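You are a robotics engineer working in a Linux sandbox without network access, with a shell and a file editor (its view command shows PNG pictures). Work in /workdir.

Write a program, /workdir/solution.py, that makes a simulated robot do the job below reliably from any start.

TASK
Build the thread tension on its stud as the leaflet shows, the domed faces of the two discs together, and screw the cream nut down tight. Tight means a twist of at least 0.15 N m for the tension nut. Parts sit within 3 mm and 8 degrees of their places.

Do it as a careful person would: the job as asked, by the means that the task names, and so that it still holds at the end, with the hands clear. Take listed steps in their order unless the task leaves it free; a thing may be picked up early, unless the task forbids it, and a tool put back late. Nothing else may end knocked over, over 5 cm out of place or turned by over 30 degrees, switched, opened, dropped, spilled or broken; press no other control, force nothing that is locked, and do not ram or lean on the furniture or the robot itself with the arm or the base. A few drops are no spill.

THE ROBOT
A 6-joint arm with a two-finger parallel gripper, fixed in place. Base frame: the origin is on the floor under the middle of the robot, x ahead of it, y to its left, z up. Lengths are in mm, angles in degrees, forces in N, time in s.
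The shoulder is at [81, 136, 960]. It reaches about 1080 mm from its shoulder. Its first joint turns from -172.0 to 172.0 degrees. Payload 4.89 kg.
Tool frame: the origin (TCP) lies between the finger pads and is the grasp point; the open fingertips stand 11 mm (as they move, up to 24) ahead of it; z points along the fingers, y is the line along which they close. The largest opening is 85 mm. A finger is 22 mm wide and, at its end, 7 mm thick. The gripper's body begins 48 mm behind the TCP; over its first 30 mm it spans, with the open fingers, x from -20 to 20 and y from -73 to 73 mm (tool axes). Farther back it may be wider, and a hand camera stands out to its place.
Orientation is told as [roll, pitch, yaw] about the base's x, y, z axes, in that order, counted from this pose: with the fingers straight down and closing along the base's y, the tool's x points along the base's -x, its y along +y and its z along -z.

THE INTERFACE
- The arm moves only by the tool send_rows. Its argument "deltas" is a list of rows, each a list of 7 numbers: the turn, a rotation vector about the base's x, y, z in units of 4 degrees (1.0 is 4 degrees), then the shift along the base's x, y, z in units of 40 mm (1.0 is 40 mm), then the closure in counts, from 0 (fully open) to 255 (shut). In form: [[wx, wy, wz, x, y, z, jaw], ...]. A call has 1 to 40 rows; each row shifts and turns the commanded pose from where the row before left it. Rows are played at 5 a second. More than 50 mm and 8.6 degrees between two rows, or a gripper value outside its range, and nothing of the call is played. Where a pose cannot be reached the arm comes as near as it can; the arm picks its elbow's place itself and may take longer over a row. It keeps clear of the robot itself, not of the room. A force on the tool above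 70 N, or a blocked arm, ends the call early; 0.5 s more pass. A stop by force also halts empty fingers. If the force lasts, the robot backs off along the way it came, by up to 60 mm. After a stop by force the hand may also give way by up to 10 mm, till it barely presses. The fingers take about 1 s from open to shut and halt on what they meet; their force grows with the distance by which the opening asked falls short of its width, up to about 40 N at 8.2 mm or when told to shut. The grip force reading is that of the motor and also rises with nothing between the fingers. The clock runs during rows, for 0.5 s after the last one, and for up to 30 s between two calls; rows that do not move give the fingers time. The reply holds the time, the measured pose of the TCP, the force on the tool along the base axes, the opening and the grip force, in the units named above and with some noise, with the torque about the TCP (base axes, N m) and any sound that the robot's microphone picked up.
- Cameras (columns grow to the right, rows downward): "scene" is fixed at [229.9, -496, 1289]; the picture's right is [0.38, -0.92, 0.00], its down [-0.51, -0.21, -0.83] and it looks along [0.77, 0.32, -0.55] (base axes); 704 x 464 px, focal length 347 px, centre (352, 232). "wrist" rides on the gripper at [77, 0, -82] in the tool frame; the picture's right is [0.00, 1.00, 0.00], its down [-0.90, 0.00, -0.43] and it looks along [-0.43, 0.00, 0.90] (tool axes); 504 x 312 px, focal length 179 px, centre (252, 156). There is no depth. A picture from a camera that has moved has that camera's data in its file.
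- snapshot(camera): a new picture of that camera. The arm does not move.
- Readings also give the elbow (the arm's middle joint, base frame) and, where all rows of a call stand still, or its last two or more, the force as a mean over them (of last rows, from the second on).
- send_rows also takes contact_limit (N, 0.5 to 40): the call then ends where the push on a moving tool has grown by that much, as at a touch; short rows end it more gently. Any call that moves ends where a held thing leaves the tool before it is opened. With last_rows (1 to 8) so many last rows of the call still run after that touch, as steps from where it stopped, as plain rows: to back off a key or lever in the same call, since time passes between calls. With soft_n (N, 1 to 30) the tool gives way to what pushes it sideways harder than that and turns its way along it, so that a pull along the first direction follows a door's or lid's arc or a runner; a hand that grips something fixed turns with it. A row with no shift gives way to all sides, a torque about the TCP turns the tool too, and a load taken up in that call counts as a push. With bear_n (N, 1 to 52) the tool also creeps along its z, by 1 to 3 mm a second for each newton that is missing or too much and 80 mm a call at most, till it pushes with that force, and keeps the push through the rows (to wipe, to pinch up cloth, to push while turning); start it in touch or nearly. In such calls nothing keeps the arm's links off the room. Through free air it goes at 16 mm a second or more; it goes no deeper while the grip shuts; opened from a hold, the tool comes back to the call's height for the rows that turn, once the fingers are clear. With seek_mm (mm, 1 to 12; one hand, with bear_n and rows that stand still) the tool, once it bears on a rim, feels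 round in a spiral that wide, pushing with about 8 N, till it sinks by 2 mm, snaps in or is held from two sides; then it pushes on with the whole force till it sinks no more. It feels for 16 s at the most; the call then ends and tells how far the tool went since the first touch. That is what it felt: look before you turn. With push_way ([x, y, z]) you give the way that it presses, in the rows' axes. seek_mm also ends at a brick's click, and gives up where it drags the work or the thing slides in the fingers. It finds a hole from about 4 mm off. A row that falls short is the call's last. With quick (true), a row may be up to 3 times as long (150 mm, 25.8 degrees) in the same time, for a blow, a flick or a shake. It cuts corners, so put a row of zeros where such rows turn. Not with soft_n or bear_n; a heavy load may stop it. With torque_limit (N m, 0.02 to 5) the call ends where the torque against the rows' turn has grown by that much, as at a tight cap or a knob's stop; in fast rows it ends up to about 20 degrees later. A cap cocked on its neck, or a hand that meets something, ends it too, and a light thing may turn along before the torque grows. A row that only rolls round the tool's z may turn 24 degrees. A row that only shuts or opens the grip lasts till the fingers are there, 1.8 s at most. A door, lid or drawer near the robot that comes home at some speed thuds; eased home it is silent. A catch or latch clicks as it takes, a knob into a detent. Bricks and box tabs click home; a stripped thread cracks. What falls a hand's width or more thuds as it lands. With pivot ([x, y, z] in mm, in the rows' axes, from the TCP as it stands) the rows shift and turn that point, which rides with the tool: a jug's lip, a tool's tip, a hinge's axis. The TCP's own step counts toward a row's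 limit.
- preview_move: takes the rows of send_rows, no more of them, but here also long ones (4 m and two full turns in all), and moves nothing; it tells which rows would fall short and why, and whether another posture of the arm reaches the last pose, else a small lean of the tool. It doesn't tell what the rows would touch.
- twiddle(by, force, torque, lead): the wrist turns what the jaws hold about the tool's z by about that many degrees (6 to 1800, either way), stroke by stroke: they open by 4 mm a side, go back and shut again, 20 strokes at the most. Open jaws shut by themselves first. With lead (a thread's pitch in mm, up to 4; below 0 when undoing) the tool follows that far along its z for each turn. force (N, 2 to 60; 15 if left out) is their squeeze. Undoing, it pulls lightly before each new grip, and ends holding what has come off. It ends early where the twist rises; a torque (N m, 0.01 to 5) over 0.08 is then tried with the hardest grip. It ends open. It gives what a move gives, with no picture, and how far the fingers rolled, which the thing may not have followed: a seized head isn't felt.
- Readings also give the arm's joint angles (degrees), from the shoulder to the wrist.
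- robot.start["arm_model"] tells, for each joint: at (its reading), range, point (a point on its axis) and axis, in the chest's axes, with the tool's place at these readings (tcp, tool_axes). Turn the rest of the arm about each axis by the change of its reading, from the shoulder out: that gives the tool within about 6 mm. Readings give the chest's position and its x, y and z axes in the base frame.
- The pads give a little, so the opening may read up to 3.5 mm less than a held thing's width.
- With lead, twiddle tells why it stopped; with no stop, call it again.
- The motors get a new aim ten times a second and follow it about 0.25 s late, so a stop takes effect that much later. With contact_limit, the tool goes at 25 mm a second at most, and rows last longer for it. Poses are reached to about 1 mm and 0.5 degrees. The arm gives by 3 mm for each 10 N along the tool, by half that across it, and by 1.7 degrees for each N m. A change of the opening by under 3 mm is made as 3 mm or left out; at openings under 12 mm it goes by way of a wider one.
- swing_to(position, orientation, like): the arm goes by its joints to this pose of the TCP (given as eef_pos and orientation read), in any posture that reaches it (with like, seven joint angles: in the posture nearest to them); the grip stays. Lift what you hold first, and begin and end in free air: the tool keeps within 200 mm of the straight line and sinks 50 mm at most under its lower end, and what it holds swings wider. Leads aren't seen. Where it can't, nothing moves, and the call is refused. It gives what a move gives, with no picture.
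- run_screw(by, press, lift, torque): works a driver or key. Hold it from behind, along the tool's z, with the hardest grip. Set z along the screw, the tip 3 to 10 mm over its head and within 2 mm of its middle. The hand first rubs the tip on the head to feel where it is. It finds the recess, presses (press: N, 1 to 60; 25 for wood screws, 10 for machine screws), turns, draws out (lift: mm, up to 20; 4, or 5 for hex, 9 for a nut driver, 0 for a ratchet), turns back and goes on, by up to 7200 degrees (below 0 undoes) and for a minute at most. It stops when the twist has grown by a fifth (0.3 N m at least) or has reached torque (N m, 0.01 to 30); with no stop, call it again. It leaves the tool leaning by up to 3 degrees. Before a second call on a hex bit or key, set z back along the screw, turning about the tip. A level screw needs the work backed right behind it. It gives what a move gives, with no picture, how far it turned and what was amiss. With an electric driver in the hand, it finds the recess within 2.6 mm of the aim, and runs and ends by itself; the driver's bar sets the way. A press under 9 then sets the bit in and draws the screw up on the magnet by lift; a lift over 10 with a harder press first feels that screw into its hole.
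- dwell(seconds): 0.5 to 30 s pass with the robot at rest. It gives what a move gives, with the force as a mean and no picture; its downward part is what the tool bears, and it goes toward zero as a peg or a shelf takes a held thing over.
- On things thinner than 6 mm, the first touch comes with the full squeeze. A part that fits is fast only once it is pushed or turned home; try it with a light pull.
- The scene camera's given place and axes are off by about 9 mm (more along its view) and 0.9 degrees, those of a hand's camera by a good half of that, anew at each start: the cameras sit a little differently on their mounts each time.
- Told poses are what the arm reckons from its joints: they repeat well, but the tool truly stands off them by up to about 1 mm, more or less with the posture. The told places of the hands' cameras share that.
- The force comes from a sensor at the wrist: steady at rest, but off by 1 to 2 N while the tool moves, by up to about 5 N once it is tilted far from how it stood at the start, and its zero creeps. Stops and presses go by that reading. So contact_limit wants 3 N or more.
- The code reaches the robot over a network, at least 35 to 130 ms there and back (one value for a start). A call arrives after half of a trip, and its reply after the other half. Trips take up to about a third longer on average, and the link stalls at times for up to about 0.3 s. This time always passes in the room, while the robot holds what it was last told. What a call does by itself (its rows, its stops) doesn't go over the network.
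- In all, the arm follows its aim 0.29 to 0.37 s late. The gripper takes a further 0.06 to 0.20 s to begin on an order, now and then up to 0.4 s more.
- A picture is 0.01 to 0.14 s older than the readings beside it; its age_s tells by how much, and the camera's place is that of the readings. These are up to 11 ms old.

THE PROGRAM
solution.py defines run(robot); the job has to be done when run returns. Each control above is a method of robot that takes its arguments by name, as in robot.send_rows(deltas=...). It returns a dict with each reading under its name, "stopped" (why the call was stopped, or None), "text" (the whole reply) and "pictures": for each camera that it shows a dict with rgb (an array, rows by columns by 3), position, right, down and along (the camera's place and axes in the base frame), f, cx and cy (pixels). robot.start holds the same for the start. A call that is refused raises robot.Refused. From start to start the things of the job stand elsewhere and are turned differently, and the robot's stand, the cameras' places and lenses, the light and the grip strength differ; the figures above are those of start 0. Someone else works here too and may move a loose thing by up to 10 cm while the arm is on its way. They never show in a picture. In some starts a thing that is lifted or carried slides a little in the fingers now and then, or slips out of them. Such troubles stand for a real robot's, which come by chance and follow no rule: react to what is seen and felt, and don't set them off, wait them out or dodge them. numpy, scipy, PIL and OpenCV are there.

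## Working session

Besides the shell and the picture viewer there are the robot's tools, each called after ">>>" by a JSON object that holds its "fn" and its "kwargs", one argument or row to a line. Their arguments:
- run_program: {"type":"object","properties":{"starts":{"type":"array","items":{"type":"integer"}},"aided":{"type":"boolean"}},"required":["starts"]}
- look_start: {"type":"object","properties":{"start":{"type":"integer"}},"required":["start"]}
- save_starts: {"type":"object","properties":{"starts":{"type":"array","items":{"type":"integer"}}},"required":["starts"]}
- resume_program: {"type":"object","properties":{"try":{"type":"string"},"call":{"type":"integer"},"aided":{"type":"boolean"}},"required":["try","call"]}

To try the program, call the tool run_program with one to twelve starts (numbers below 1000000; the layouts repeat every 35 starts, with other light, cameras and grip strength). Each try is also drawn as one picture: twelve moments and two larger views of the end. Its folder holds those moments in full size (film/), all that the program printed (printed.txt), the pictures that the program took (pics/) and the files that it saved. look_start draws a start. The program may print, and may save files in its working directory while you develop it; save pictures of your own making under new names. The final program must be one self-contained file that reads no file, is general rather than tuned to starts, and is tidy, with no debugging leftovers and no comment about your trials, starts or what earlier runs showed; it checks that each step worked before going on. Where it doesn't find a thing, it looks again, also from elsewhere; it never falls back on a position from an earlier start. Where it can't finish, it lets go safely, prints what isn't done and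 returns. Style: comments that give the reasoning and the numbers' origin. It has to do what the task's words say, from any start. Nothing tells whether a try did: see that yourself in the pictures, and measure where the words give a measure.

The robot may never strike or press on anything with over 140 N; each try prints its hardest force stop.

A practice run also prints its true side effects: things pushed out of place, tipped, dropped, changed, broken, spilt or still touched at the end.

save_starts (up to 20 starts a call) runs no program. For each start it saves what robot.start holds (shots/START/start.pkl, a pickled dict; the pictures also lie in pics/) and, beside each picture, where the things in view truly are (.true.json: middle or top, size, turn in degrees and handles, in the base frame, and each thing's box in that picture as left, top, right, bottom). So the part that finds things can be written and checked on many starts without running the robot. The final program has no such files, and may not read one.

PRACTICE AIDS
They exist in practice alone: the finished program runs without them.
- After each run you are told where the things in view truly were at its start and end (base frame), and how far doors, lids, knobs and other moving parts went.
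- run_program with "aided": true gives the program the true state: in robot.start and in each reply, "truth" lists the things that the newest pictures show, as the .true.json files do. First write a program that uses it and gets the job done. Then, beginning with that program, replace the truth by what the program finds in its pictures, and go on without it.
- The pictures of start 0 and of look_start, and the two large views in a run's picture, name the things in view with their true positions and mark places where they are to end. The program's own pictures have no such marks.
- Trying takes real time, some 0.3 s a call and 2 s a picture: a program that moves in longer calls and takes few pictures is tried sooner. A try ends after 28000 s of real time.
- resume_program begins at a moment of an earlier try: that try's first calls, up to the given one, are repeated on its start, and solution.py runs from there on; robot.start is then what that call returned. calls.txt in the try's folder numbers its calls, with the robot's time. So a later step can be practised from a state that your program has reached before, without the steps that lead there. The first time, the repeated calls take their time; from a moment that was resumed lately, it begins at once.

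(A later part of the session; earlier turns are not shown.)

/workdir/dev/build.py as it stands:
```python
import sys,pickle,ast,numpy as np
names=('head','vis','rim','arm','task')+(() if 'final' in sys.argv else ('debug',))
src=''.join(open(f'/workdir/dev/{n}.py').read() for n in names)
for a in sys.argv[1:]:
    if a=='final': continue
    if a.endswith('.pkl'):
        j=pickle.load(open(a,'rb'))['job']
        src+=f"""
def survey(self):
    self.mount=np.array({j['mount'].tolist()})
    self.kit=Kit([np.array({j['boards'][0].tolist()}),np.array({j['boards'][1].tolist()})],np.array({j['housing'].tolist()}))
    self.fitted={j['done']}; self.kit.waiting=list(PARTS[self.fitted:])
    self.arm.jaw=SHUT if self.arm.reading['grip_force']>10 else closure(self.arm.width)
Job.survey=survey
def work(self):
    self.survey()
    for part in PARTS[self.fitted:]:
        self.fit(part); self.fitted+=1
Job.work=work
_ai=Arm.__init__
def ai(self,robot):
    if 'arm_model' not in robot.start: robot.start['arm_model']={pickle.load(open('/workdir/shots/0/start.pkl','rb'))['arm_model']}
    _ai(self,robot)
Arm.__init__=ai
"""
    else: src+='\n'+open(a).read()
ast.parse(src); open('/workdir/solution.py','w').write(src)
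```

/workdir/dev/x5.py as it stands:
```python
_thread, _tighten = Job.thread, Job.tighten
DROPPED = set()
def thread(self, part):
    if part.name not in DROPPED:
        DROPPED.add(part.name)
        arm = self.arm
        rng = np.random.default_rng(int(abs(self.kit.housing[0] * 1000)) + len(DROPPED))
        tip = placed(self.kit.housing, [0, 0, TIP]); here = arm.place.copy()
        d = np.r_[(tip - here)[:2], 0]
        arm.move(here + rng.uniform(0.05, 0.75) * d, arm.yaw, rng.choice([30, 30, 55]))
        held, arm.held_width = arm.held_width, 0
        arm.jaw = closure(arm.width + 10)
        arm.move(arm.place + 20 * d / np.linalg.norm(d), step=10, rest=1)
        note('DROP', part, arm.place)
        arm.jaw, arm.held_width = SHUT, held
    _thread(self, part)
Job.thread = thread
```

```bash
cd /workdir && sed -n 421,860p solution.py
```

```text
    fits = sorted((best_shift(views, part, guess, axis, shifts) for axis in axes), key=lambda fit: -fit.score)[:6]
    for angle, cell in ((10, 1), (10, 1), (5, 0.5), (5, 0.5), (2.5, 0.5)):
        shifts = grid(cell, cell, (-cell, 0, cell))
        fits = [best_fit(best_shift(views, part, fit.centre, axis, shifts)
                         for axis in [fit.axis] + cone(fit.axis, angle, 6)) for fit in fits]
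    return best_fit(fits)


def tint_miss(views, part, centre, axis=UP):
    """How far the colour at a place is from the part's: about 0.1 on the part, and 0.3 or more on other things."""
    ring = centre + min(part.height / 2, 4) * UP + 0.33 * part.diameter * circle(axis, 18)
    looks = part.tint + np.linspace(0, part.gloss, 11)[:, None] * np.subtract([0, 0, 0.4], part.tint)
    misses = []
    for view in views:
        pixels = view.project(ring)
        if view.shows(pixels).all():
            green, yellow, light = (np.median(view.sample(m, pixels)) for m in (view.green, view.yellow, view.light))
            # Brightness counts for less than hue: it changes with shade.
            misses.append(np.linalg.norm((looks - [green, yellow, np.log(light + 0.06)]) * [1, 1, 0.3], axis=1).min())
    return np.median(misses) if misses else 1.0


def right_way_up(view, disc, centre):
    """Whether a disc shows the face that belongs on top, to a camera about above it.

    The hollow face has a dark groove 11.5 mm from its middle, inside a bright lip; the domed face darkens only at
    its edge. So the groove's depth less the edge's is about 0.2 for the one and about 0 for the other.
    """
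    middles = centre + 1.5 * UP + grid(2.5, 0.5)[:, None]

    def groove(radius):
        inner, middle, outer = (np.log(view.sample(view.light, view.project(middles + r * circle(UP, 36))) + 0.1)
                                for r in (radius - 2, radius, radius + 1.5))
        return np.percentile(np.minimum(inner, outer) - middle, 40, axis=1).max()

    return (groove(11.5) - groove(13) > 0.07) == (disc is UPPER_DISC)


def likeness(view, part, guess):
    """How much a place looks like the part lying flat (under 0.2 if it is bare), and the part's middle."""
    fit = fit_flat([view], part, guess, 4.5)
    return fit.score - tint_miss([view], part, fit.centre), fit.centre


def orient_board(views, pose, parts):
    """Turns a board's pose by the quarters that put the parts on their pegs: (mean miss of tint, pose)."""
    def miss(turned):
        return np.mean([tint_miss(views, part, placed(turned, [*part.peg, PEG + part.height / 2])) for part in parts])

    turned = min((pose + [0, 0, 90 * quarter] for quarter in range(4)), key=miss)
    return miss(turned), turned


def changes(old, new, known):
    """How much each pixel differs from an earlier picture from the same place (0 to 1), and whether it counts.

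    known holds clouds of points whose change is no news.
    """
    sight = new.axes[:, 2]
    square = new.place + sight * (BENCH - new.place[2]) / sight[2] + grid(60, 120)
    warp = cv2.getPerspectiveTransform(*(view.project(square).astype(np.float32) for view in (old, new)))
    # The root evens out the grain, and the cut at 1.2 the glare.
    before, after = (cv2.GaussianBlur(np.sqrt(np.minimum(view.rgb, 1.2)), (0, 0), 0.7) for view in (old, new))
    before = cv2.warpPerspective(before, warp, after.shape[1::-1], borderMode=cv2.BORDER_REPLICATE)
    window = np.ones((3, 3))  # The two may be a pixel out of register.
    beyond = np.maximum(after - cv2.dilate(before, window), cv2.erode(before, window) - after).max(2)
    # What is dark in both is the floor, or a finger in the way.
    counted = (np.maximum(before, after).max(2) > 0.55).astype(np.float32)
    for points in known:
        hull = cv2.convexHull(np.round(new.project(points)).astype(np.int32))
        cv2.fillConvexPoly(counted, hull, 0)
        cv2.polylines(counted, [hull], True, 0, 3)
    return np.dstack([ramp(beyond, 0.03, 0.15) * counted, counted])


def spot_changes(old_views, new_views, known, surface, size):
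    """Points of a surface (a square grid), best first, where something of about this size has turned up."""
    sums = 0
    for old, new in zip(old_views, new_views):
        pixels = new.project(surface)
        sums = sums + new.sample(changes(old, new, known), pixels) * new.shows(pixels)[..., None]
    cells = size / apart(surface[0, 0], surface[0, 1])
    changed, seen = np.moveaxis(cv2.GaussianBlur(sums, (0, 0), cells / 4), 2, 0)
    score = changed / (seen + 1)  # One picture alone counts for half.
    tops = (score == ndimage.maximum_filter(score, int(cells))) & (score > 0.08)
    return surface[tops][np.argsort(-score[tops])]


# ---------------------------------------------------------------- the arm

SHUT = 255.0          # Every grip is the full one: the parts are hard, and the pads hold them at two points only.
CARRY = BENCH + 133   # With the TCP this high, the fingertips pass 10 mm over the nut on the stud's tip.
CAMERA = np.array([77.0, 0, -82])  # In the tool's axes.
STILL = np.zeros(6)


def rotation(yaw, pitch, roll=0.0):
    """The tool's axes, as columns, for an orientation as the robot tells it.

    With a pitch above zero the hand leans toward the yaw's direction and the camera is on its upper side.
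    """
    return Rotation.from_euler('xyz', [roll, pitch, yaw], degrees=True).as_matrix() @ np.diag([-1.0, 1, -1])


def turn_between(before, after):
    return np.degrees(Rotation.from_matrix(after @ before.T).as_rotvec())


def closure(opening):
    """The counts that give an opening; the table was read off the empty gripper."""
    return float(np.interp(opening, [0, 24.8, 38.7, 52, 85], [255, 180, 140, 100, 0]))


def fingertips(opening):
    """How far the fingertips stand ahead of the TCP: they swing forward as they shut."""
    return np.interp(opening, [0, 25, 39, 85], [24, 23.7, 22.3, 11])


def lowest_corner(pitch, opening):
    """The fingertips' lowest point, in the tool's axes; a finger is 22 mm wide."""
    return np.array([-11 * np.sign(pitch), 0, fingertips(opening)])


def hand_boxes(opening):
    """Boxes (low corner, high corner) in the tool's axes round each finger, the knuckles, body, wrist and camera.

    A finger's box takes in the 7 mm that it goes as it shuts on a part.
    """
    inner, outer, knuckles, body = opening / 2 - 7, opening / 2 + 8, opening / 2 + 25, 40 + 0.39 * opening
    return np.array([[(-11, inner, -15), (11, outer, fingertips(opening))],
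                     [(-11, -outer, -15), (11, -inner, fingertips(opening))],
                     [(-14, -knuckles, -48), (14, knuckles, -15)],
                     [(-20, -body, -78), (20, body, -48)],
                     [(-40, -40, -200), (40, 40, -78)],
                     [(40, -25, -115), (100, 25, -72)]])


def clearance(obstacles, place, yaw, pitch, opening):
    """The gap between the hand and the nearest of some balls (x, y, z, radius); below zero if they overlap."""
    local = (obstacles[:, None, :3] - place) @ rotation(yaw, pitch)
    boxes = hand_boxes(opening)
    outside = np.maximum(boxes[:, 0] - local, local - boxes[:, 1])
    gaps = np.linalg.norm(np.maximum(outside, 0), axis=2) + np.minimum(outside.max(2), 0)
    return (gaps - obstacles[:, 3:]).min(initial=100)


class Arm:
    def __init__(self, robot):
        self.robot = robot
        self.reading = robot.start
        self.model = robot.start['arm_model']
        self.chest = np.array(robot.start['chest position'])
        self.pillar = (self.chest + self.model['point'][0])[:2]  # The first joint's axis.
        self.jaw = 0.0
        self.held_width = 0.0         # The opening at which a part is held, or 0.
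        self.tall = np.empty((0, 4))  # Balls that stand for what the hand cannot pass over.

    @property
    def place(self):
        return np.array(self.reading['eef_pos'], float)

    @property
    def axes(self):
        roll, pitch, yaw = self.reading['orientation']
        return rotation(yaw, pitch, roll)

    @property
    def pitch(self):
        return self.reading['orientation'][1]

    @property
    def yaw(self):
        """The yaw, counted on past 180 degrees as the wrist winds up."""
        joints = self.reading['joint angles']
        wound = joints[0] - joints[-1]
        return wound + wrapped(self.reading['orientation'][2] - wound)

    @property
    def width(self):
        return self.reading['gripper_width']

    def bearing(self, point):
        return heading(point[:2] - self.pillar)

    def drawn_in(self, point, distance):
        return point - turn(self.bearing(point)) @ [distance, 0, 0]

    def yaws(self, point, start, step):
        """The yaws start + k * step that the wrist may be able to take at a point."""
        yaws = start % step + np.arange(-360, 360, step)
        return yaws[abs(yaws - self.bearing(point)) <= 180]

    def send(self, rows, **limits):
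        """Plays rows of (turn in degrees, shift in mm); false if one of the limits ended them."""
        deltas = [[*map(float, np.divide(row, [4, 4, 4, 40, 40, 40])), self.jaw] for row in rows]
        moving = np.any(rows)
        for batch in (deltas[first:first + 40] for first in range(0, len(deltas), 40)):
            # Sent to a pose that it cannot take, the arm may swing into another posture, heedless of the bench.
            if moving and 'fall short' in self.robot.preview_move(deltas=batch)['text']:
                raise Mishap('the arm cannot go that way')
            self.reading = self.robot.send_rows(deltas=batch, **limits)
            stop = self.reading['stopped'] or ''
            if any(words in self.reading['text'] for words in ('passed its limit', 'was blocked', 'out of reach')):
                raise Trouble('the arm did not get where it was sent')
            if self.width < self.held_width - 3.5:  # Rolling off a flat changes the opening by less.
                self.held_width = 0.0
                raise Mishap('it slipped out of the fingers')
            if stop and moving and not limits:
                raise Mishap(stop)
            if stop:
                return False
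        return True

    def move(self, place, yaw=None, pitch=None, step=40.0, rest=0, **limits):
        """Goes in a straight line. The yaw runs evenly, not the shortest way, which the wrist may not have."""
        shift = np.asarray(place, float) - self.place
        count = int(np.linalg.norm(shift) // step) + 1
        turns = np.zeros((count, 3))
        if yaw is not None:
            start, end = [self.yaw, self.pitch, self.reading['orientation'][0]], [yaw, pitch, 0]
            count = max(count, int(np.linalg.norm(np.subtract(end, start)) // 8) + 1)  # A row may turn 8.6 degrees.
            axes = [rotation(*angles) for angles in np.linspace(start, end, count + 1)]
            turns = [turn_between(a, b) for a, b in zip(axes, axes[1:])]
        return self.send([np.r_[spin, shift / count] for spin in turns] + [STILL] * rest, **limits)

    def rise(self):
        if self.place[2] < CARRY - 3:
            self.move([*self.place[:2], CARRY], step=30)

    def travel(self, place, yaw, pitch, opening=None):
        """Goes up, across above the kit and down, and comes to rest; the opening changes on the way across."""
        self.rise()
        if opening is not None:
            self.jaw = closure(opening)
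        # Leaning by more than 45 degrees, the hand could meet the forearm as it turns.
        above, lean = np.r_[place[:2], max(place[2], CARRY)], min(pitch, 45)
        if self.pitch > 47:
            self.move(self.place, self.yaw, 45)

        def passable(back):
            ends = [*self.drawn_in(self.place, back), self.yaw, self.pitch], [*self.drawn_in(above, back), yaw, lean]
            return all(self.passes(pose[:3], *pose[3:]) for pose in np.linspace(*ends, 9)[1:-1])

        # Wrist and camera swing out as the hand turns. Where there is no room for that, it turns nearer to the base.
        back = next(filter(passable, range(0, 301, 60)), 0)
        if back:
            self.move(self.drawn_in(self.place, back))
            self.move(self.drawn_in(above, back), yaw, lean)
        if lean < pitch:
            self.move(above, yaw, lean)
        if place[2] < CARRY:
            self.move(above, yaw, pitch)
        self.move(place, yaw, pitch, rest=2)

    def settle(self, place):
        """Takes out what a move left over: the joints stick by about half a millimetre."""
        for _ in range(3):
            if apart(place, self.place) < 0.5 and abs(place[2] - self.place[2]) < 0.8:
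                break
            self.move(place, rest=1)

    def is_caught(self):
        """Whether what is held cannot go sideways: sent to and fro by 6 mm, it then goes about 1 mm."""
        places = []
        for shift in 3, -6, 3:
            self.move(self.place + shift * self.axes[:, 1], step=1, rest=2)
            places.append(self.place)
        return apart(*places[:2]) < 1.7

    def shut(self, slowly=False):
        """Grips; slowly, the fingers go their first 13 mm in about the shortest steps that they make."""
        for opening in self.width - 3.3 * np.arange(1, 5) if slowly else ():
            self.jaw = closure(opening)
            self.send([STILL] * 2)
        self.jaw = SHUT
        self.send([STILL] * 4)

    def open(self):
        """Lets go, by 7 mm a side: more might meet what stands beside the fingers."""
        self.jaw, self.held_width = closure(self.width + 14), 0.0
        self.send([STILL] * 2)

    def passes(self, place, yaw, pitch):
        return clearance(self.tall, place, yaw, pitch, 85) > 0 and self.reaches(place, yaw, pitch)

    def reaches(self, place, yaw, pitch):
        """Whether the joints can give a pose with 4 degrees to spare, by damped least squares on the arm's model.

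        The forearm's end is bulky: its joint has to stay 115 mm above the bench to clear the pegs.
        """
        model, goal = self.model, rotation(yaw, pitch)
        angles = np.array(model['at'], float)
        angles[0] += self.bearing(place) - self.bearing(self.chest + model['tcp'])
        angles[-1] = angles[0] - yaw
        for _ in range(30):
            spin, shift, screws = np.eye(3), self.chest, []
            for axis, point, change in zip(model['axis'], model['point'], angles - model['at']):
                axis, point = spin @ axis, spin @ point + shift
                joint = Rotation.from_rotvec(np.radians(change) * axis).as_matrix()
                spin, shift = joint @ spin, joint @ (shift - point) + point
                screws.append((axis, point))
            tcp = spin @ model['tcp'] + shift
            miss = np.r_[place - tcp, 5 * turn_between(spin @ np.transpose(model['tool_axes']), goal)]  # 5 mm a degree.
            if np.linalg.norm(miss) < 0.5:
                low, high = np.transpose(model['range'])
                spare = np.minimum(angles - low, high - angles)
                spare[3] -= 12  # A nearly straight elbow follows badly,
                spare[5] -= 16  # and a wrist that is folded right back brings the camera against the forearm.
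                return spare[high > low].min() > 4 and screws[4][1][2] > BENCH + 115
            rates = np.array([np.r_[np.radians(np.cross(axis, tcp - point)), 5 * axis] for axis, point in screws]).T
            change = rates.T @ np.linalg.solve(rates @ rates.T + 0.05 * np.eye(6), miss)
            angles += change / max(1, abs(change).max() / 20)
        return False


# ---------------------------------------------------------------- where things stand

def balls(points, radius):
    return np.column_stack([points, np.full(len(points), radius)])


class Kit:
    """The poses of the two boards and of the housing, whose y axis points to the back of the bench."""

    def __init__(self, boards, housing):
        self.boards, self.housing = list(boards), housing
        self.waiting = list(PARTS)  # The parts whose turn has not come.

    @property
    def front(self):
        return self.housing[2] - 90

    def on_peg(self, part):
        return placed(self.boards[part.board], [*part.peg, PEG + part.height / 2])

    def on_stud(self, part, level):
        return placed(self.housing, [0, 0, level + part.height / 2])

    def things(self):
        return [(PEG_BOARD, pose) for pose in self.boards] + [(HOUSING, self.housing)]

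    def ground(self, points):
        """The height of what is under each point: the bench, a board or the housing."""
        return BENCH + np.max([shape.top * shape.covers(pose, points) for shape, pose in self.things()], 0)

    def leaflet(self):
        """Balls on its face, which leans back by 0.6 mm for each mm of height."""
        face = [[x, LEAFLET + 0.6 * z, z] for x in range(-300, 301, 20) for z in range(10, 220, 20)]
        return balls(placed(self.housing, face), 0)

    def before_leaflet(self, point):
        return ((point - placed(self.housing, [0, 0, 0])) @ turn(self.housing[2]))[1] < LEAFLET

    def obstacles(self):
        """Balls that stand for everything that the hand has to keep clear of."""
        tops = [placed(pose, grid(1, 1 / 8) * shape.boxes[0] + shape.boxes[0][2] * UP) for shape, pose in self.things()]
        stack = max((part.seat for part in PARTS if part not in self.waiting), default=0)
        return np.vstack(
            [balls(np.vstack(tops), 0), self.leaflet(),
             balls(placed(self.housing, [[-52, 0, 2], [52, 0, 2]]), 5)]  # The bolts in the lugs.
            + [balls(placed(self.housing, [[0, 0, z]]), 14 if z < stack - 8 else 4) for z in range(34, 86, 4)]
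            + [balls(placed(self.boards[part.board], [[*part.peg, 19], [*part.peg, 30]]), 5) for part in PARTS]
            + [balls(rims(part, self.on_peg(part)), 1) for part in self.waiting])

    def free_spot(self):
        """The roomiest point between the boards and the housing; as they stand on the bench, so does that."""
        corners = np.vstack([placed(pose, grid(1, 2) * shape.boxes[0]) for shape, pose in self.things()])
        hull = cv2.convexHull(corners[:, :2].astype(np.float32))
        obstacles = self.obstacles()

        def room(point):
            beside = np.min(apart(obstacles.T, point) - obstacles[:, 3])
            # The hand needs less room toward the front, and 50 mm is all that a toppling part can use.
            return min(beside, 25 + cv2.pointPolygonTest(hull, point[:2].tolist(), True), 50)

        # The housing is bolted down 165 mm behind the bench's edge; 65 mm are left for a part that rolls.
        points = placed(self.housing, [point for point in grid(150, 10) if point[1] >= -100])
        return max(points, key=lambda point: room(point) - apart(point, self.housing) / 50)


# ---------------------------------------------------------------- the job

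LEAN = 30.0     # Leaning the hand toward the robot brings the far board within reach and the camera over the part.
INWARD = 150.0  # The yaw for that, from the bearing; the last joint ends short of 180.
TWIST = 0.25    # N m: the 0.15 asked for, with a margin for the torque sensor and for friction at the pads.
TRIES = 12      # For each part; one that fell may take several to pick up and turn over.

Way = namedtuple('Way', 'cost place yaw pitch')  # A pose of the tool; the cost is counted in degrees of turning.


class Job:
    def __init__(self, robot):
        self.robot = robot
        self.arm = Arm(robot)
        self.mount = np.zeros(6)
        self.kit = None
        self.stations = []     # Where the first pictures of the kit were taken from,
        self.first_views = []  # and those pictures.
        self.hold = None       # The held part's middle, in the tool's axes,
        self.hold_pitch = 0.0  # and the pitch at which it was taken.
        self.bad_yaws = []     # At which the present part could not be gripped.
        self.fitted = 0

    # ------------------------------------------------------------ looking

    def snap(self):
        return View(self.robot.snapshot(camera='wrist')['pictures']['wrist'], self.mount)

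    def look_at(self, target, yaw, pitch, level):
        """Takes a picture with the TCP at a level and the target just clear of the fingers, or as near as can be."""
        arm, axes = self.arm, rotation(yaw, pitch)
        sight, camera = axes @ [-0.3, 0, 0.95], axes @ CAMERA
        place = np.r_[target[:2], BENCH] + sight / sight[2] * (level + camera[2]) - camera
        while not arm.passes(place, yaw, pitch) and apart(place, arm.pillar) > 450:
            place = arm.drawn_in(place, 25)
        arm.travel(place, yaw, pitch, opening=85)
        return self.snap()

    def sightings(self):
        """Yields rough poses of the near and the far board: looks where they seem to be, then all round."""
        arm = self.arm
        views = map(View, self.robot.start['pictures'].values())
        score, near, far = max((spot_kit(view, arm.pillar) for view in views), key=lambda found: found[0])
        likely = [arm.bearing((near + far) / 2)] if score > 0.6 else []
        for bearing in likely + [0, -50, -100, -25, 25, 50, 100]:
            start = arm.bearing(arm.place)
            # Round the pillar in steps of 30 degrees, 100 mm above the leaflet's top.
            for k in np.linspace(0, 1, int(abs(bearing - start) // 30) + 2):
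                now = start + k * (bearing - start)
                arm.move(np.r_[arm.pillar, BENCH + 360] + turn(now) @ [480, 0, 0],
                         arm.yaw + k * (now - arm.yaw), -15 * k, rest=2 * (k == 1))
            score, near, far = spot_kit(self.snap(), arm.pillar)
            if score > 1.0:
                yield near, far

    def survey(self):
        """Measures the kit to about a millimetre.

        The camera sits some 5 mm off its told place. Pictures from several heights and yaws tell that error from
        the things' places, since it turns with the hand and they don't.
```

```bash
cd /workdir && sed -n 861,1298p solution.py
```

```text
        """
        for near, far in self.sightings():
            middle = (near + far) / 2
            bearing = self.arm.bearing(middle)
            self.stations = [(middle, bearing, 0, 260),
                             ((middle + far) / 2, bearing, -5, 170),
                             ((middle + near) / 2, bearing + 70, 10, 170),
                             (middle, bearing + 110, 20, 200),
                             ((middle + far) / 2, bearing + INWARD, LEAN, 170)]
            self.first_views = [self.look_at(*station) for station in self.stations]
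            self.kit = self.measure(self.first_views, near, far)
            if self.kit:
                self.mount, self.arm.tall = self.first_views[0].mount, self.kit.leaflet()
                return
        raise Trouble('the peg boards and the housing were not found')

    def measure(self, views, near, far):
        """The kit as the views show it, or None if its outlines or colours don't fit."""
        found = [match(views, PEG_BOARD, guess, 30, np.arange(0, 90, 5.0), 3.0) for guess in (near, far)]
        if not all(found):
            return None
        poses, _ = adjust(views, [PEG_BOARD] * 2, [poses[0] for poses in found], (8, 5), calibrate=True)
        # The boards are nearly square and alike: only their parts tell which is which, and which way round.
        named = min(([orient_board(views, pose, [part for part in PARTS if part.board == board])
                      for board, pose in enumerate(order)] for order in (poses, poses[::-1])),
                    key=lambda pair: pair[0][0] + pair[1][0])
        poses, _ = adjust(views, [PEG_BOARD] * 2, [pose for _, pose in named], (6, 4, 2.5), calibrate=True)
        housing = spot_housing(views[:3], (near + far) / 2)
        if housing is None or max(miss for miss, _ in named) > 0.25:
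            return None
        (*boards, housing), share = adjust(views, [PEG_BOARD, PEG_BOARD, HOUSING], [*poses, housing], calibrate=True)
        if wrapped(self.arm.bearing(housing) - housing[2]) < 0:
            housing[2] += 180
        # Fingers and the picture's border hide up to half of an outline; a wrong fit meets far less of it.
        return Kit(boards, housing) if share.min() > 0.4 else None

    def relocate(self, part):
        """Finds the part's board again, which someone may have moved by up to 100 mm."""
        kit, before = self.kit, self.kit.boards[part.board]
        parts = [other for other in kit.waiting + [part] if other.board == part.board]
        for side, pitch, level in ((INWARD, LEAN, 200), (110, 20, 260), (40, 10, 260)):
            view = self.look_at(before, self.arm.bearing(before) + side, pitch, level)
            for guess in match([view], PEG_BOARD, before, 140, np.arange(0, 90, 7.5), 5.0)[:3]:
                (pose,), _ = adjust([view], [PEG_BOARD], [guess])
                twist = wrapped(pose[2] - before[2], 90)
                if apart(pose, before) < 5 and abs(twist) < 3:
                    miss, pose[2] = 0, before[2] + twist
                else:
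                    miss, pose = orient_board([view], pose, parts)
                (pose,), (share,) = adjust([view], [PEG_BOARD], [pose], (3, 2))
                if share > 0.5 and miss < 0.3 and apart(pose, kit.boards[1 - part.board]) > 100:
                    kit.boards[part.board] = pose
                    return
        raise Mishap('its board was not found again')

    def search(self, part):
        """Looks for the part off its peg, as something new since the first pictures; gives a Fit or None."""
        kit, old = self.kit, self.first_views
        new = [self.look_at(*station) for station in self.stations[::-1]][::-1]
        known = ([rims(other, kit.on_peg(other)) for other in PARTS if other not in kit.waiting]
                 + [rims(other, kit.on_stud(other, other.seat)) for other in PARTS[:self.fitted]])
        taken = [kit.housing] + [kit.on_peg(other) for other in kit.waiting]
        surface = placed(kit.housing, grid(450, 2.5)).reshape(361, 361, 3)
        surface[..., 2] = kit.ground(surface) + part.height / 2
        # Its own peg has changed in any case, so that a part right beside it is no news: look there as well.
        beside_peg = kit.on_peg(part) - (PEG - PEG_BOARD.top) * UP
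        found = []
        spots = [spot for spot in spot_changes(old, new, known, surface, part.diameter) if kit.before_leaflet(spot)]
        for guess in [*spots[:12], beside_peg]:
            for fit in fit_flat(new, part, guess, 9), fit_tilted(new, part, guess, 9):
                # An outline that was there before is something else's.
                gain = fit.score - best_shift(old, part, fit.centre, fit.axis, grid(1, 1)).score
                if min(apart(fit.centre, place) for place in taken) > 10 and tint_miss(new, part, *fit[1:]) < 0.35:
                    found.append(fit._replace(score=gain))
            if found and best_fit(found).score > 0.4:
                break
        # The faintest part, a disc on the grey bench, gains about 0.4; shadows and glints gain up to 0.2.
        return self.inspect(part, best_fit(found).centre) if found and best_fit(found).score > 0.25 else None

    def inspect(self, part, guess):
        """Tells from three sides how a loose part lies."""
        bearing = self.arm.bearing(guess)
        views = [self.look_at(guess, bearing + side, pitch, CARRY - BENCH)
                 for side, pitch in ((-50, -20), (50, -20), (INWARD, LEAN))]
        lying = np.r_[guess[:2], self.kit.ground(guess) + part.height / 2]
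        axes = (UP, -UP) if part is SPRING else (UP,)
        if part in DISCS and not right_way_up(views[-1], part, fit_flat(views, part, lying, 6).centre):
            axes = (-UP,)
        flat = best_fit(fit_flat(views, part, lying, 6, axis) for axis in axes)
        tilted = fit_tilted(views, part, guess, 6)
        # With two more unknowns the tilted fit always scores a little higher, by up to 0.08 on a flat part.
        return flat if flat.score > tilted.score - 0.09 else tilted

    # ------------------------------------------------------------ taking and leaving

    def choose(self, ways, opening, target, least=-np.inf):
        """The cheapest way that the arm reaches, low down and at carrying height, with a gap of at least least.

        A gap under 10 mm costs a little and one under 2 mm, which is what the measurements are good for, a lot.
        """
        obstacles = self.kit.obstacles()
        obstacles = obstacles[apart(obstacles.T, target) > 6]  # The part's own peg or stud goes between the fingers.
        # The hand comes straight down, so it must also clear each thing as if that stood lower.
        obstacles = np.vstack([obstacles - [0, 0, drop, 0] for drop in (0, 8, 16, 24)])
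        ranked = []
        for way in ways:
            low = (way.place + rotation(way.yaw, way.pitch) @ lowest_corner(way.pitch, opening))[2]
            gap = clearance(obstacles[obstacles[:, 2] + obstacles[:, 3] > low - 1], *way[1:], opening)
            if gap >= least:
                ranked.append(way._replace(cost=way.cost + 5 * max(0, 10 - gap) + 50 * max(0, 2 - gap)))
        for way in sorted(ranked, key=lambda way: way.cost):
            if all(self.arm.reaches(place, way.yaw, way.pitch) for place in (way.place, np.r_[way.place[:2], CARRY])):
                return way
        return None

    def failures(self, yaw):
        return sum(abs(wrapped(yaw - bad, 180)) < 25 for bad in self.bad_yaws)

    def way_to(self, part, centre, height, yaw, pitch, cost=0):
        """The way to grip a part with the fingertips' lowest corner under its middle, at a height."""
        place = np.r_[centre[:2], height] - rotation(yaw, pitch) @ lowest_corner(pitch, part.width)
        cost += 150 * self.failures(yaw) + abs(yaw - self.arm.bearing(centre) - INWARD) / 4
        return Way(cost, place, yaw, pitch)

    def grip(self, centre, way, on_ground=False):
        """Comes down from above the part and shuts the fingers; false if something was in their way.

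        A part on the ground offers a rim of as little as 2 mm. So as not to ride over it, the fingertips feel for
        the ground, press on it with some 10 N and shut slowly.
        """
        arm = self.arm
        arm.move(way.place + 14 * UP, way.yaw, way.pitch, step=10, rest=1, contact_limit=6)
        if on_ground:
            arm.move(way.place - 3 * UP, step=1, rest=1, contact_limit=3)
        else:
            arm.move(way.place, step=7, rest=1, contact_limit=6)
        if arm.place[2] > way.place[2] + 2:
            return False
        if on_ground:
            arm.settle(np.r_[way.place[:2], arm.place[2]])
            arm.move(arm.place - 2.5 * UP, rest=1)
        else:
            arm.settle(way.place)
        arm.shut(slowly=on_ground)
        self.hold, self.hold_pitch = arm.axes.T @ (centre - arm.place), way.pitch
        return True

    def lift(self, part, centre, way, on_ground=False, upright=True):
        """Grips a part and lifts it, gently for the 12 mm that a peg is long."""
        arm = self.arm
        gripped = self.grip(centre, way, on_ground)
        if not gripped or not (abs(arm.width - part.width) < 2.5 if upright else arm.width > 2):
            self.bad_yaws.append(way.yaw)
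            raise Mishap('it could not be gripped')
        arm.held_width, self.bad_yaws = arm.width, []
        if not arm.move(arm.place + 12 * UP, step=3, contact_limit=15):
            raise Mishap('it would not come up')
        arm.rise()

    def take(self, part):
        """Takes the part from its peg; false if the peg is bare."""
        arm, kit, opening = self.arm, self.kit, part.diameter + 14
        for board_seen in False, True:
            centre = kit.on_peg(part)
            # As deep as the board allows, so that a part that slides stays in. The rims have ten flats, set
            # like the board, and a part that is taken by two of them does not roll in the fingers.
            height = BENCH + PEG_BOARD.top + 1
            yaws = [(yaw, 0) for yaw in arm.yaws(centre, kit.boards[part.board][2], 36)]
            yaws += [(yaw, 20) for yaw in arm.yaws(centre, 0, 10)]
            way = self.choose([self.way_to(part, centre, height, yaw, pitch, cost + 10 * (pitch - LEAN))
                               for yaw, cost in yaws for pitch in (LEAN, 45)], opening, centre)
            if way is None:
                raise Trouble(f'the {part.name} is out of reach')
            arm.travel(way.place + 35 * UP, way.yaw, way.pitch, opening)
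            view = self.snap()
            score, seen = likeness(view, part, centre)
            # A part shows within 2 mm of its place unless the board has moved. Once the board is known to be
            # there, a faint sign is enough: the grip's width has the last word.
            if score > 0.3 and apart(seen, centre) < 2.3 or board_seen and score > 0.15:
                shift = (seen - centre) / 2  # The board's outline and the part's are about equally good guides.
                self.lift(part, centre + shift, way._replace(place=way.place + shift))
                if part in DISCS and not right_way_up(view, part, seen):
                    raise Mishap('it has to be put down and turned over')
                return True
            if not board_seen:
                self.relocate(part)
        return False

    def fetch(self, part):
        """Takes the part from wherever it fell, once it is right way up; false if it is nowhere to be seen."""
        for _ in range(TRIES):
            fit = self.search(part)
            if fit is None:
                return False
            axis = fit.axis if part in ONE_WAY_UP or fit.axis[2] > 0 else -fit.axis
            tilt = np.degrees(np.arccos(np.clip(axis[2], -1, 1)))
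            if tilt > 60 and self.turn_over(part, fit.centre, axis, tilt):
                continue
            # A propped disc hides which face is up. It is laid flat first, as is anything that leans.
            upright = tilt == 0 or tilt < 12 and part not in DISCS
            self.pick_up(part, fit.centre, axis, upright)
            if upright:
                return True
            self.set_down(self.arm.yaw + self.kit.front - heading(axis), self.hold_pitch)  # Its top to the front.
        raise Mishap('it would not come right way up')

    def pick_up(self, part, centre, axis, upright):
        """Takes a loose part as it lies, as low down as there is room, and by its level diameter if it leans."""
        arm, opening, flat = self.arm, part.diameter + 10, abs(axis[2]) > 0.97
        rim = rims(part, centre, axis)[:, 2]
        ground = min(rim.min(), centre[2] - part.height / 2)
        heights = [(ground, 0), (max(ground, centre[2] - 2), 60), (max(ground, rim.max() - 5), 120)]
        if flat:
            yaws = [(yaw, 0) for yaw in arm.yaws(centre, 0, 10)]
        else:
            yaws = [(yaw, 1.5 * abs(wrapped(yaw - heading(axis), 180))) for yaw in arm.yaws(centre, heading(axis), 30)]
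        # Fingertips that stand square on the ground ride up a disc's dome. Their corners catch its rim, best when
        # they reach just past its middle.
        pitches, past = ((15, LEAN, 45), 1) if part in DISCS else ((0, LEAN, 45), 0)
        ways = [self.way_to(part, centre + past * turn(yaw)[:, 0], height, yaw, pitch, high + askew + 2 * pitch)
                for height, high in heights for yaw, askew in yaws for pitch in pitches]
        way = self.choose(ways, opening, centre, least=-3)  # The boxes round the fingers are that much too large.
        if way is None:
            raise Trouble(f'the {part.name} lies where the fingers cannot get at it')
        arm.travel(way.place + 35 * UP, way.yaw, way.pitch, opening)
        self.lift(part, centre, way, flat and part.height < 6, upright)

    def turn_over(self, part, centre, axis, tilt):
        """Takes a part with the hand leaning one way and leaves it leaning the other; false if there is no room.

        The camera limits the lean to 40 degrees on its side, the gripper's body to 68 on the other. That stands
        up a part that is on its side, and takes a disc that is upside down far enough to topple onto its face.
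        """
        arm, opening = self.arm, part.diameter + 10
        swing = min(tilt, 108)
        pitch = -swing * 40 / 108
        step = 10 if tilt > 160 else 360 if part in ONE_WAY_UP else 180
        ground = self.kit.ground(centre)
        ways = [self.way_to(part, centre, ground, yaw, pitch, abs(wrapped(yaw + 180 - self.kit.front)))
                for yaw in arm.yaws(centre, heading(axis) + 180, step)
                if abs(wrapped(yaw + 180 - self.kit.front)) < 100 and not self.failures(yaw)]  # Never to the leaflet.
        way = self.choose(ways, opening, centre, least=3)
        if way is None or rims(part, centre, axis)[:, 2].min() > ground + 4:
            return False
        arm.travel(way.place + 35 * UP, way.yaw, way.pitch, opening)
        self.lift(part, centre, way, part.height < 6, upright=False)
        self.set_down(self.kit.front, pitch + swing)
        return True

    def set_down(self, yaw, pitch):
        """Leaves what is held on a free spot of the bench, at about the given yaw."""
        arm, spot, opening = self.arm, self.kit.free_spot(), self.arm.width + 14
        ways = []
        for near, lean in product(arm.yaws(spot, yaw, 10), {pitch, min(pitch, 59)}):  # 59 suits the wrist at any yaw.
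            axes = rotation(near, lean)
            place = spot - axes @ self.hold
            place[2] = BENCH + 1.5 - (axes @ lowest_corner(lean, arm.width))[2]
            cost = abs(wrapped(near - yaw)) + 8 * (pitch - lean)
            ways += [Way(cost + 10 * up, place + up * UP, near, lean) for up in (0, 6, 12, 24)]
        way = self.choose(ways, opening, spot)
        if way is None:
            raise Trouble('no free spot on the bench is within reach')
        arm.travel(way.place + 25 * UP, way.yaw, way.pitch)
        arm.move(way.place, step=3, rest=1, contact_limit=3)
        arm.open()
        arm.rise()

    def let_go(self):
        """Empties the hand and lifts it clear. Low down the fingers just open, as they may be round the stud."""
        arm = self.arm
        if arm.jaw == SHUT and arm.width > 2 and arm.place[2] > CARRY - 10:
            arm.held_width = 0.0
            self.set_down(arm.yaw, self.hold_pitch)
        elif arm.jaw == SHUT:
            arm.open()
        arm.rise()

    # ------------------------------------------------------------ at the stud

    def thread(self, part):
        """Puts the held part on the stud and lets it slide to its seat."""
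        arm, pitch, tip = self.arm, self.hold_pitch, self.kit.on_stud(part, TIP)
        ways = [Way(abs(yaw - arm.bearing(tip) - INWARD), tip - rotation(yaw, pitch) @ self.hold, yaw, pitch)
                for yaw in arm.yaws(tip, arm.bearing(tip), 10)]
        way = self.choose(ways, arm.width + 14, tip)
        if way is None:
            raise Trouble('the stud is out of reach')
        # The part may have slid in the fingers. A touch on the tip tells its height: beside the hole, which draws
        # it in from 1.5 mm off, and toward a finger, where the push cannot tip it.
        aside = way.place + 3.5 * turn(way.yaw)[:, 1]
        arm.travel(aside + 14 * UP, way.yaw, pitch)
        arm.move(aside - 8 * UP, step=1, contact_limit=3)
        arm.send([STILL] * 2)
        at_tip = np.r_[way.place[:2], arm.place[2]]
        arm.move(arm.place + 2.5 * UP)
        arm.settle(at_tip + 2.5 * UP)
        level, home = self.feel_down(part, TIP, at_tip[2] - TIP)
        if not home and (part is NUT or level > TIP - 4):
            arm.rise()
            raise Mishap('it did not go onto the stud')
        arm.open()  # Also if it jams on the way, as when it is held askew: once free it hangs straight.
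        arm.rise()

    def feel_down(self, part, level, datum):
        """Works the held part down the stud; its underside is at the TCP's height less datum.

        Gives the level reached and whether that is far enough: past the shoulder, as the fingers reach below
        the part and end on the stack, or else near the seat. The nut sinks by 1 mm only, which is too little to
        go by; but once in its thread it is held from the sides.
        """
        for attempt in range(4):
            reach = 2 if level < TIP - 2 else 6 if attempt else 3
            self.arm.send([STILL] * 10, bear_n=3, seek_mm=reach, push_way=[0, 0, -1])
            level = self.arm.place[2] - datum
            if part is NUT:
                felt = 'held from two sides' in (self.arm.reading['stopped'] or '')
                home = felt or level < TIP - 0.4 and self.arm.is_caught()
            else:
                home = level < max(SHOULDER - 1.5, part.seat + 4)
            if home:
                break
        return level, home

    def feel_top(self, part, expected):
        """The level of the stack's top, by touch with a fingertip on either side of the stud.

        It is 4 mm short at most for what stands too high, and no lower than a little under the part's seat.
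        """
        arm, stud = self.arm, self.kit.housing
        opening = 14  # Passes the stud with 3 mm to spare, and still meets the smallest washer.

        def over(level):
            return placed(stud, [0, 0, level + fingertips(opening)])

        yaw = np.clip(arm.yaw, arm.bearing(stud) - INWARD, arm.bearing(stud) + INWARD)
        arm.travel(over(TIP + 23), yaw, 0, opening)
        arm.settle(over(TIP + 23))
        if arm.move(over(expected + 5), step=3, contact_limit=4):
            arm.move(over(part.seat - 3), step=1, contact_limit=3)
        arm.send([STILL] * 2)
        level = arm.place[2] - over(0)[2]
        arm.jaw = closure(2 * opening)  # The spring's cone wedges between the fingers, and would come up with them.
        arm.move(arm.place + 2 * UP, rest=2)
        arm.rise()
        return level

    def check_stack(self, part):
        """Makes sure by the stack's height that the part is on the stud, and works it down if it hangs."""
        top = (TIP - 1 if part is NUT else part.seat) + part.height
        for _ in range(3):
            level = self.feel_top(part, top)
            # The thinnest part adds 3.5 mm where the fingertips meet it, and a touch is good to about 1 mm.
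            if level < part.seat + 1.8:
                raise Mishap('it is not on the stud')
            if level < top + 2.5:
                return
            self.ease_down(part, level - part.height)
        raise Mishap('it is stuck on the stud')

    def ease_down(self, part, level):
        """Takes a part that hangs on the stud at a level, and feels it on down."""
        arm, centre, opening = self.arm, self.kit.on_stud(part, level), part.diameter + 14
        way = self.choose([self.way_to(part, centre, BENCH + level, yaw, 0) for yaw in arm.yaws(centre, 0, 10)],
                          opening, centre)
        if way is None:
            raise Trouble('the stud is out of reach')
        arm.travel(way.place + 35 * UP, way.yaw, way.pitch, opening)
        if self.grip(centre, way) and abs(arm.width - part.width) < 2.5:
            self.feel_down(part, level, arm.place[2] - level)
        self.let_go()

    def tighten(self):
        """Screws the nut down until the wrist feels the twist, and checks by touch that it lies on the stop washer."""
        arm = self.arm
        # The pads then cover the whole nut, on the tip and on its seat, and pass outside the parts below it.
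        grip = placed(self.kit.housing, [0, 0, TIP + 17])
        arm.travel(grip + 25 * UP, arm.bearing(grip) - 10, 0, opening=NUT.diameter + 15)
        if not arm.move(grip, step=8, rest=1, contact_limit=6):
            raise Mishap('the fingers did not pass round it')
        arm.settle(grip)
        stop = None
        for _ in range(5):  # Two turns a call; the nut has 6 mm to go.
            arm.reading = self.robot.twiddle(by=720, force=15, torque=TWIST, lead=PITCH)
            arm.jaw, stop = closure(arm.width), arm.reading['stopped']
            if stop:
                break
            arm.move([*grip[:2], arm.place[2]], arm.yaw, 0, rest=1)
        arm.move(grip + 25 * UP, step=10)
        if 'torque asked for' not in (stop or ''):
            raise Mishap(f'it did not come tight ({stop or "it turns freely"})')
        top = NUT.seat + NUT.height
        miss = self.feel_top(NUT, top) - top
        if abs(miss) > 2:
            raise Mishap(f'it came tight {miss:+.1f} mm from its seat')

    # ------------------------------------------------------------ the whole

    def fit(self, part):
        """Gets one part to its place, from wherever each mishap leaves it."""
        self.kit.waiting.remove(part)
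        unseen = 0
        for _ in range(TRIES):
            try:
                self.let_go()
                if self.take(part) or self.fetch(part):
                    self.thread(part)
                else:
                    unseen += 1  # It may be on the stud already, which the touch will tell.
                self.check_stack(part)
                if part is NUT:
                    self.tighten()
                return
            except Mishap as mishap:
                print(f'The {part.name}: {mishap}.')
                if unseen > 2:
                    break
        raise Trouble(f'the {part.name} could not be fitted')

    def work(self):
        self.survey()
        for part in PARTS:
            self.fit(part)
            self.fitted += 1
        self.arm.move(self.arm.place + 60 * UP)


def run(robot):
    job = Job(robot)
    try:
        job.work()
        print('All eight parts are on the stud and the nut is tight.')
    except (Trouble, Mishap, robot.Refused) as trouble:
        left = ', '.join(part.name for part in PARTS[job.fitted:])
        print(f'Stopped: {trouble}. Not fitted: {left or "nothing"}.')
        try:
            job.let_go()
        except (Trouble, Mishap, robot.Refused) as trouble:
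            print(f'The hand could not be lifted clear: {trouble}.')
```

```bash
cd /workdir && python3 dev/build.py dev/x5.py dev/x2.py && tail -5 solution.py && cat dev/lg.sh dev/sum.py
```

```text
        arm.jaw, arm.held_width = SHUT, held
    _thread(self, part)
Job.thread = thread

Job.tighten=lambda self: None
#!/bin/bash
# lg.sh run from-pattern count
grep -n "" runs/$1/log.txt | sed -n "$2" | sed -e 's/stopped in row \([0-9]*\): the force on the tool changed.*/row\1 contact/' -e 's/stopped in row [0-9]*: it sank.*/sank/' -e 's/\.00\b//g' -e 's/\(\.[0-9]\)[0-9]\b/\1/g' | grep -v -E "^[0-9]+:(likeness|relocate|take|fit |choose -> None)" | cut -c1-${3:-190}
import sys,re,glob
for d in sorted(glob.glob(f'/workdir/runs/{sys.argv[1]}*')):
    L=open(d+'/log.txt').read().split('\n')
    print(d.split('/')[-1],'tops',' '.join('%.1f'%(float(l.split()[4])-float(l.split()[2])) for l in L if l.startswith('feel_top') and 'RAISED' not in l),
      '| detours',sum('DETOUR' in l for l in L),'relocate',sum(l.startswith('relocate') for l in L),'ease',sum(l.startswith('ease_down') for l in L),'turn',sum(l.startswith('turn_over') and l.endswith('True') for l in L),
      'blocked',sum('blocked' in l for l in L), 'short',sum('fell short' in l for l in L))
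```

>>> {"fn": "run_program", "kwargs": {
  "starts": [3,14,22,30],
  "aided": true
}}

```text
start 3: the program ran to its end; ended at 369 s after 300 calls; force stops 0; side effects: none; picture: runs/045_start3/film.png
truly, at the start (base frame, mm): check spring barrel middle [509.0, -411.0, 770.0], turned -152.0 degrees; felt washer middle [948.0, -448.0, 766.0], turned -154.0 degrees; tension disc middle [537.0, -463.0, 766.0], turned -152.0 degrees; tension disc middle [922.0, -394.0, 766.0], turned -154.0 degrees; release washer middle [558.0, -384.0, 766.0], turned -152.0 degrees; cone spring middle [872.0, -419.0, 772.0], turned -154.0 degrees; stop washer middle [587.0, -437.0, 766.0], turned -152.0 degrees; tension nut middle [898.0, -473.0, 770.0], turned -154.0 degrees; peg board middle [548.0, -424.0, 754.0], turned -152.0 degrees
truly, at the end (base frame, mm): check spring barrel middle [720.0, -488.0, 777.0], turned -116.0 degrees; tension disc middle [537.0, -463.0, 766.0], turned -152.0 degrees; tension disc middle [922.0, -394.0, 766.0], turned -154.0 degrees; release washer middle [558.0, -384.0, 766.0], turned -152.0 degrees; cone spring middle [872.0, -419.0, 772.0], turned -154.0 degrees; stop washer middle [587.0, -437.0, 766.0], turned -152.0 degrees; leaflet middle [643.0, -694.0, 873.0], turned -180.0 degrees; peg board middle [548.0, -424.0, 754.0], turned -152.0 degrees; peg board middle [910.0, -433.0, 754.0], turned -154.0 degrees; yellow plug middle [395.0, -557.0, 748.0], turned 180.0 degrees; ram middle [1077.0, -538.0, 794.0], turned -180.0 degrees; return spring middle [1107.0, -448.0, 789.0], turned 180.0 degrees; yellow lead middle [340.0, -424.0, 743.0]; edge fence middle [1100.0, -623.0, 753.0], turned 180.0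 degrees; pin rack middle [1135.0, -538.0, 758.0], turned -180.0 degrees; peg board middle [1135.0, -448.0, 754.0], turned -180.0 degrees
The check spring barrel: it slipped out of the fingers.
The felt washer: it slipped out of the fingers.
The felt washer: it is not on the stud.
The felt washer: it is not on the stud.
The felt washer: it is not on the stud.
Stopped: the felt washer could not be fitted. Not fitted: felt washer, disc with its dome up, disc with its dome down, release washer, cone spring, stop washer, tension nut.

start 14: the program ran to its end; ended at 1981 s after 1831 calls; force stops 0; side effects: none; picture: runs/045_start14/film.png
truly, at the start (base frame, mm): check spring barrel middle [605.0, -381.0, 770.0], turned 174.0 degrees; felt washer middle [873.0, -425.0, 766.0], turned 166.0 degrees; tension disc middle [599.0, -441.0, 766.0], turned 174.0 degrees; tension disc middle [887.0, -367.0, 766.0], turned 166.0 degrees; release washer middle [661.0, -387.0, 766.0], turned 174.0 degrees; stop washer middle [655.0, -446.0, 766.0], turned 174.0 degrees; tension nut middle [818.0, -411.0, 770.0], turned 166.0 degrees
truly, at the end (base frame, mm): tension disc middle [770.0, -488.0, 793.0], turned 116.0 degrees; release washer middle [770.0, -488.0, 797.0], turned -155.0 degrees; cone spring middle [770.0, -488.0, 807.0], turned -101.0 degrees; stop washer middle [769.0, -488.0, 817.0], turned -77.0 degrees; tension nut middle [808.0, -456.0, 753.0], turned 175.0 degrees; peg board middle [853.0, -388.0, 754.0], turned 166.0 degrees; leaflet middle [867.0, -668.0, 873.0], turned -175.0 degrees; peg board middle [634.0, -414.0, 754.0], turned 174.0 degrees; thumb nut middle [1101.0, -448.0, 770.0], turned 180.0 degrees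; ram middle [1127.0, -538.0, 794.0], turned -180.0 degrees; return spring middle [1157.0, -448.0, 789.0], turned 180.0 degrees; peg board middle [1185.0, -448.0, 754.0], turned -180.0 degrees; pivot pin middle [1185.0, -538.0, 769.0], turned 180.0 degrees; edge fence middle [1150.0, -623.0, 753.0], turned 180.0 degrees; pin rack middle [1185.0, -538.0, 758.0], turned -180.0 degrees; thumb nut middle [1213.0, -448.0, 770.0], turned 180.0 degrees
The check spring barrel: it slipped out of the fingers.
The felt washer: it slipped out of the fingers.
The disc with its dome up: it slipped out of the fingers.
The disc with its dome up: it could not be gripped.
The disc with its dome down: it slipped out of the fingers.
The release washer: it slipped out of the fingers.
The cone spring: it slipped out of the fingers.
The cone spring: it is not on the stud.
The stop washer: it slipped out of the fingers.
The tension nut: it slipped out of the fingers.
The tension nut: it could not be gripped.
The tension nut: it could not be gripped.
The tension nut: it could not be gripped.
The tension nut: it could not be gripped.
The tension nut: it could not be gripped.
The tension nut: it could not be gripped.
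The tension nut: it could not be gripped.
The tension nut: it could not be gripped.
The tension nut: it could not be gripped.
The tension nut: it could not be gripped.
The tension nut: it could not be gripped.
Stopped: the tension nut could not be fitted. Not fitted: tension nut.

start 22: the program ran to its end; ended at 999 s after 862 calls; force stops 0; side effects: none; picture: runs/045_start22/film.png
truly, at the start (base frame, mm): check spring barrel middle [273.0, 551.0, 770.0], turned -83.0 degrees; felt washer middle [382.0, 905.0, 766.0], turned -67.0 degrees; tension disc middle [332.0, 559.0, 766.0], turned -83.0 degrees; tension disc middle [327.0, 882.0, 766.0], turned -67.0 degrees; release washer middle [266.0, 606.0, 766.0], turned -83.0 degrees; cone spring middle [348.0, 830.0, 772.0], turned -67.0 degrees; stop washer middle [325.0, 614.0, 766.0], turned -83.0 degrees; tension nut middle [404.0, 853.0, 770.0], turned -67.0 degrees; yellow lead middle [324.0, 340.0, 743.0]; yellow plug middle [457.0, 395.0, 748.0], turned -90.0 degrees; peg board middle [299.0, 583.0, 754.0], turned -83.0 degrees; yellow plug middle [457.0, 285.0, 748.0], turned -90.0 degrees; blue plug middle [449.0, 235.0, 747.0], turned -90.0 degrees
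truly, at the end (base frame, mm): 
The check spring barrel: it slipped out of the fingers.
The felt washer: it slipped out of the fingers.
The disc with its dome up: it slipped out of the fingers.
The disc with its dome down: it slipped out of the fingers.
The disc with its dome down: it could not be gripped.
The disc with its dome down: it could not be gripped.
The disc with its dome down: it could not be gripped.
The disc with its dome down: it is not on the stud.
The disc with its dome down: it is not on the stud.
The disc with its dome down: it is not on the stud.
Stopped: the disc with its dome down could not be fitted. Not fitted: disc with its dome down, release washer, cone spring, stop washer, tension nut.

start 30: the program ran to its end; ended at 1706 s after 1508 calls; force stops 0; side effects: none; picture: runs/045_start30/film.png
truly, at the start (base frame, mm): check spring barrel middle [547.0, -314.0, 770.0], turned -175.0 degrees; felt washer middle [897.0, -419.0, 766.0], turned 173.0 degrees; tension disc middle [553.0, -374.0, 766.0], turned -175.0 degrees; tension disc middle [904.0, -360.0, 766.0], turned 173.0 degrees; release washer middle [603.0, -309.0, 766.0], turned -175.0 degrees; cone spring middle [849.0, -353.0, 772.0], turned 173.0 degrees; stop washer middle [608.0, -369.0, 766.0], turned -175.0 degrees; tension nut middle [841.0, -412.0, 770.0], turned 173.0 degrees; peg board middle [578.0, -342.0, 754.0], turned -175.0 degrees; yellow lead middle [340.0, -374.0, 743.0]; yellow plug middle [395.0, -507.0, 748.0], turned 180.0 degrees
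truly, at the end (base frame, mm): tension disc middle [720.0, -438.0, 789.0], turned 119.0 degrees; tension disc middle [720.0, -438.0, 793.0], turned 111.0 degrees; release washer middle [720.0, -438.0, 797.0], turned -178.0 degrees; cone spring middle [720.0, -438.0, 807.0], turned -131.0 degrees; tension nut middle [720.0, -438.0, 831.0], turned -78.0 degrees; leaflet middle [648.0, -625.0, 873.0], turned -176.0 degrees; peg board middle [873.0, -386.0, 754.0], turned 173.0 degrees; peg board middle [578.0, -342.0, 754.0], turned -175.0 degrees; thumb nut middle [1051.0, -398.0, 770.0], turned 180.0 degrees; yellow plug middle [395.0, -507.0, 748.0], turned 180.0 degrees; ram middle [1077.0, -488.0, 794.0], turned -180.0 degrees; return spring middle [1107.0, -398.0, 789.0], turned 180.0 degrees; yellow lead middle [340.0, -374.0, 743.0]; edge fence middle [1100.0, -573.0, 753.0], turned 180.0 degrees; pivot pin middle [1135.0, -488.0, 769.0], turned 180.0 degrees
The check spring barrel: it slipped out of the fingers.
The felt washer: it slipped out of the fingers.
The felt washer: it could not be gripped.
The disc with its dome up: it slipped out of the fingers.
The disc with its dome up: it slipped out of the fingers.
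The disc with its dome down: it slipped out of the fingers.
The disc with its dome down: it could not be gripped.
The release washer: it slipped out of the fingers.
The cone spring: it slipped out of the fingers.
The stop washer: it slipped out of the fingers.
The tension nut: it slipped out of the fingers.
All eight parts are on the stud and the nut is tight.
```

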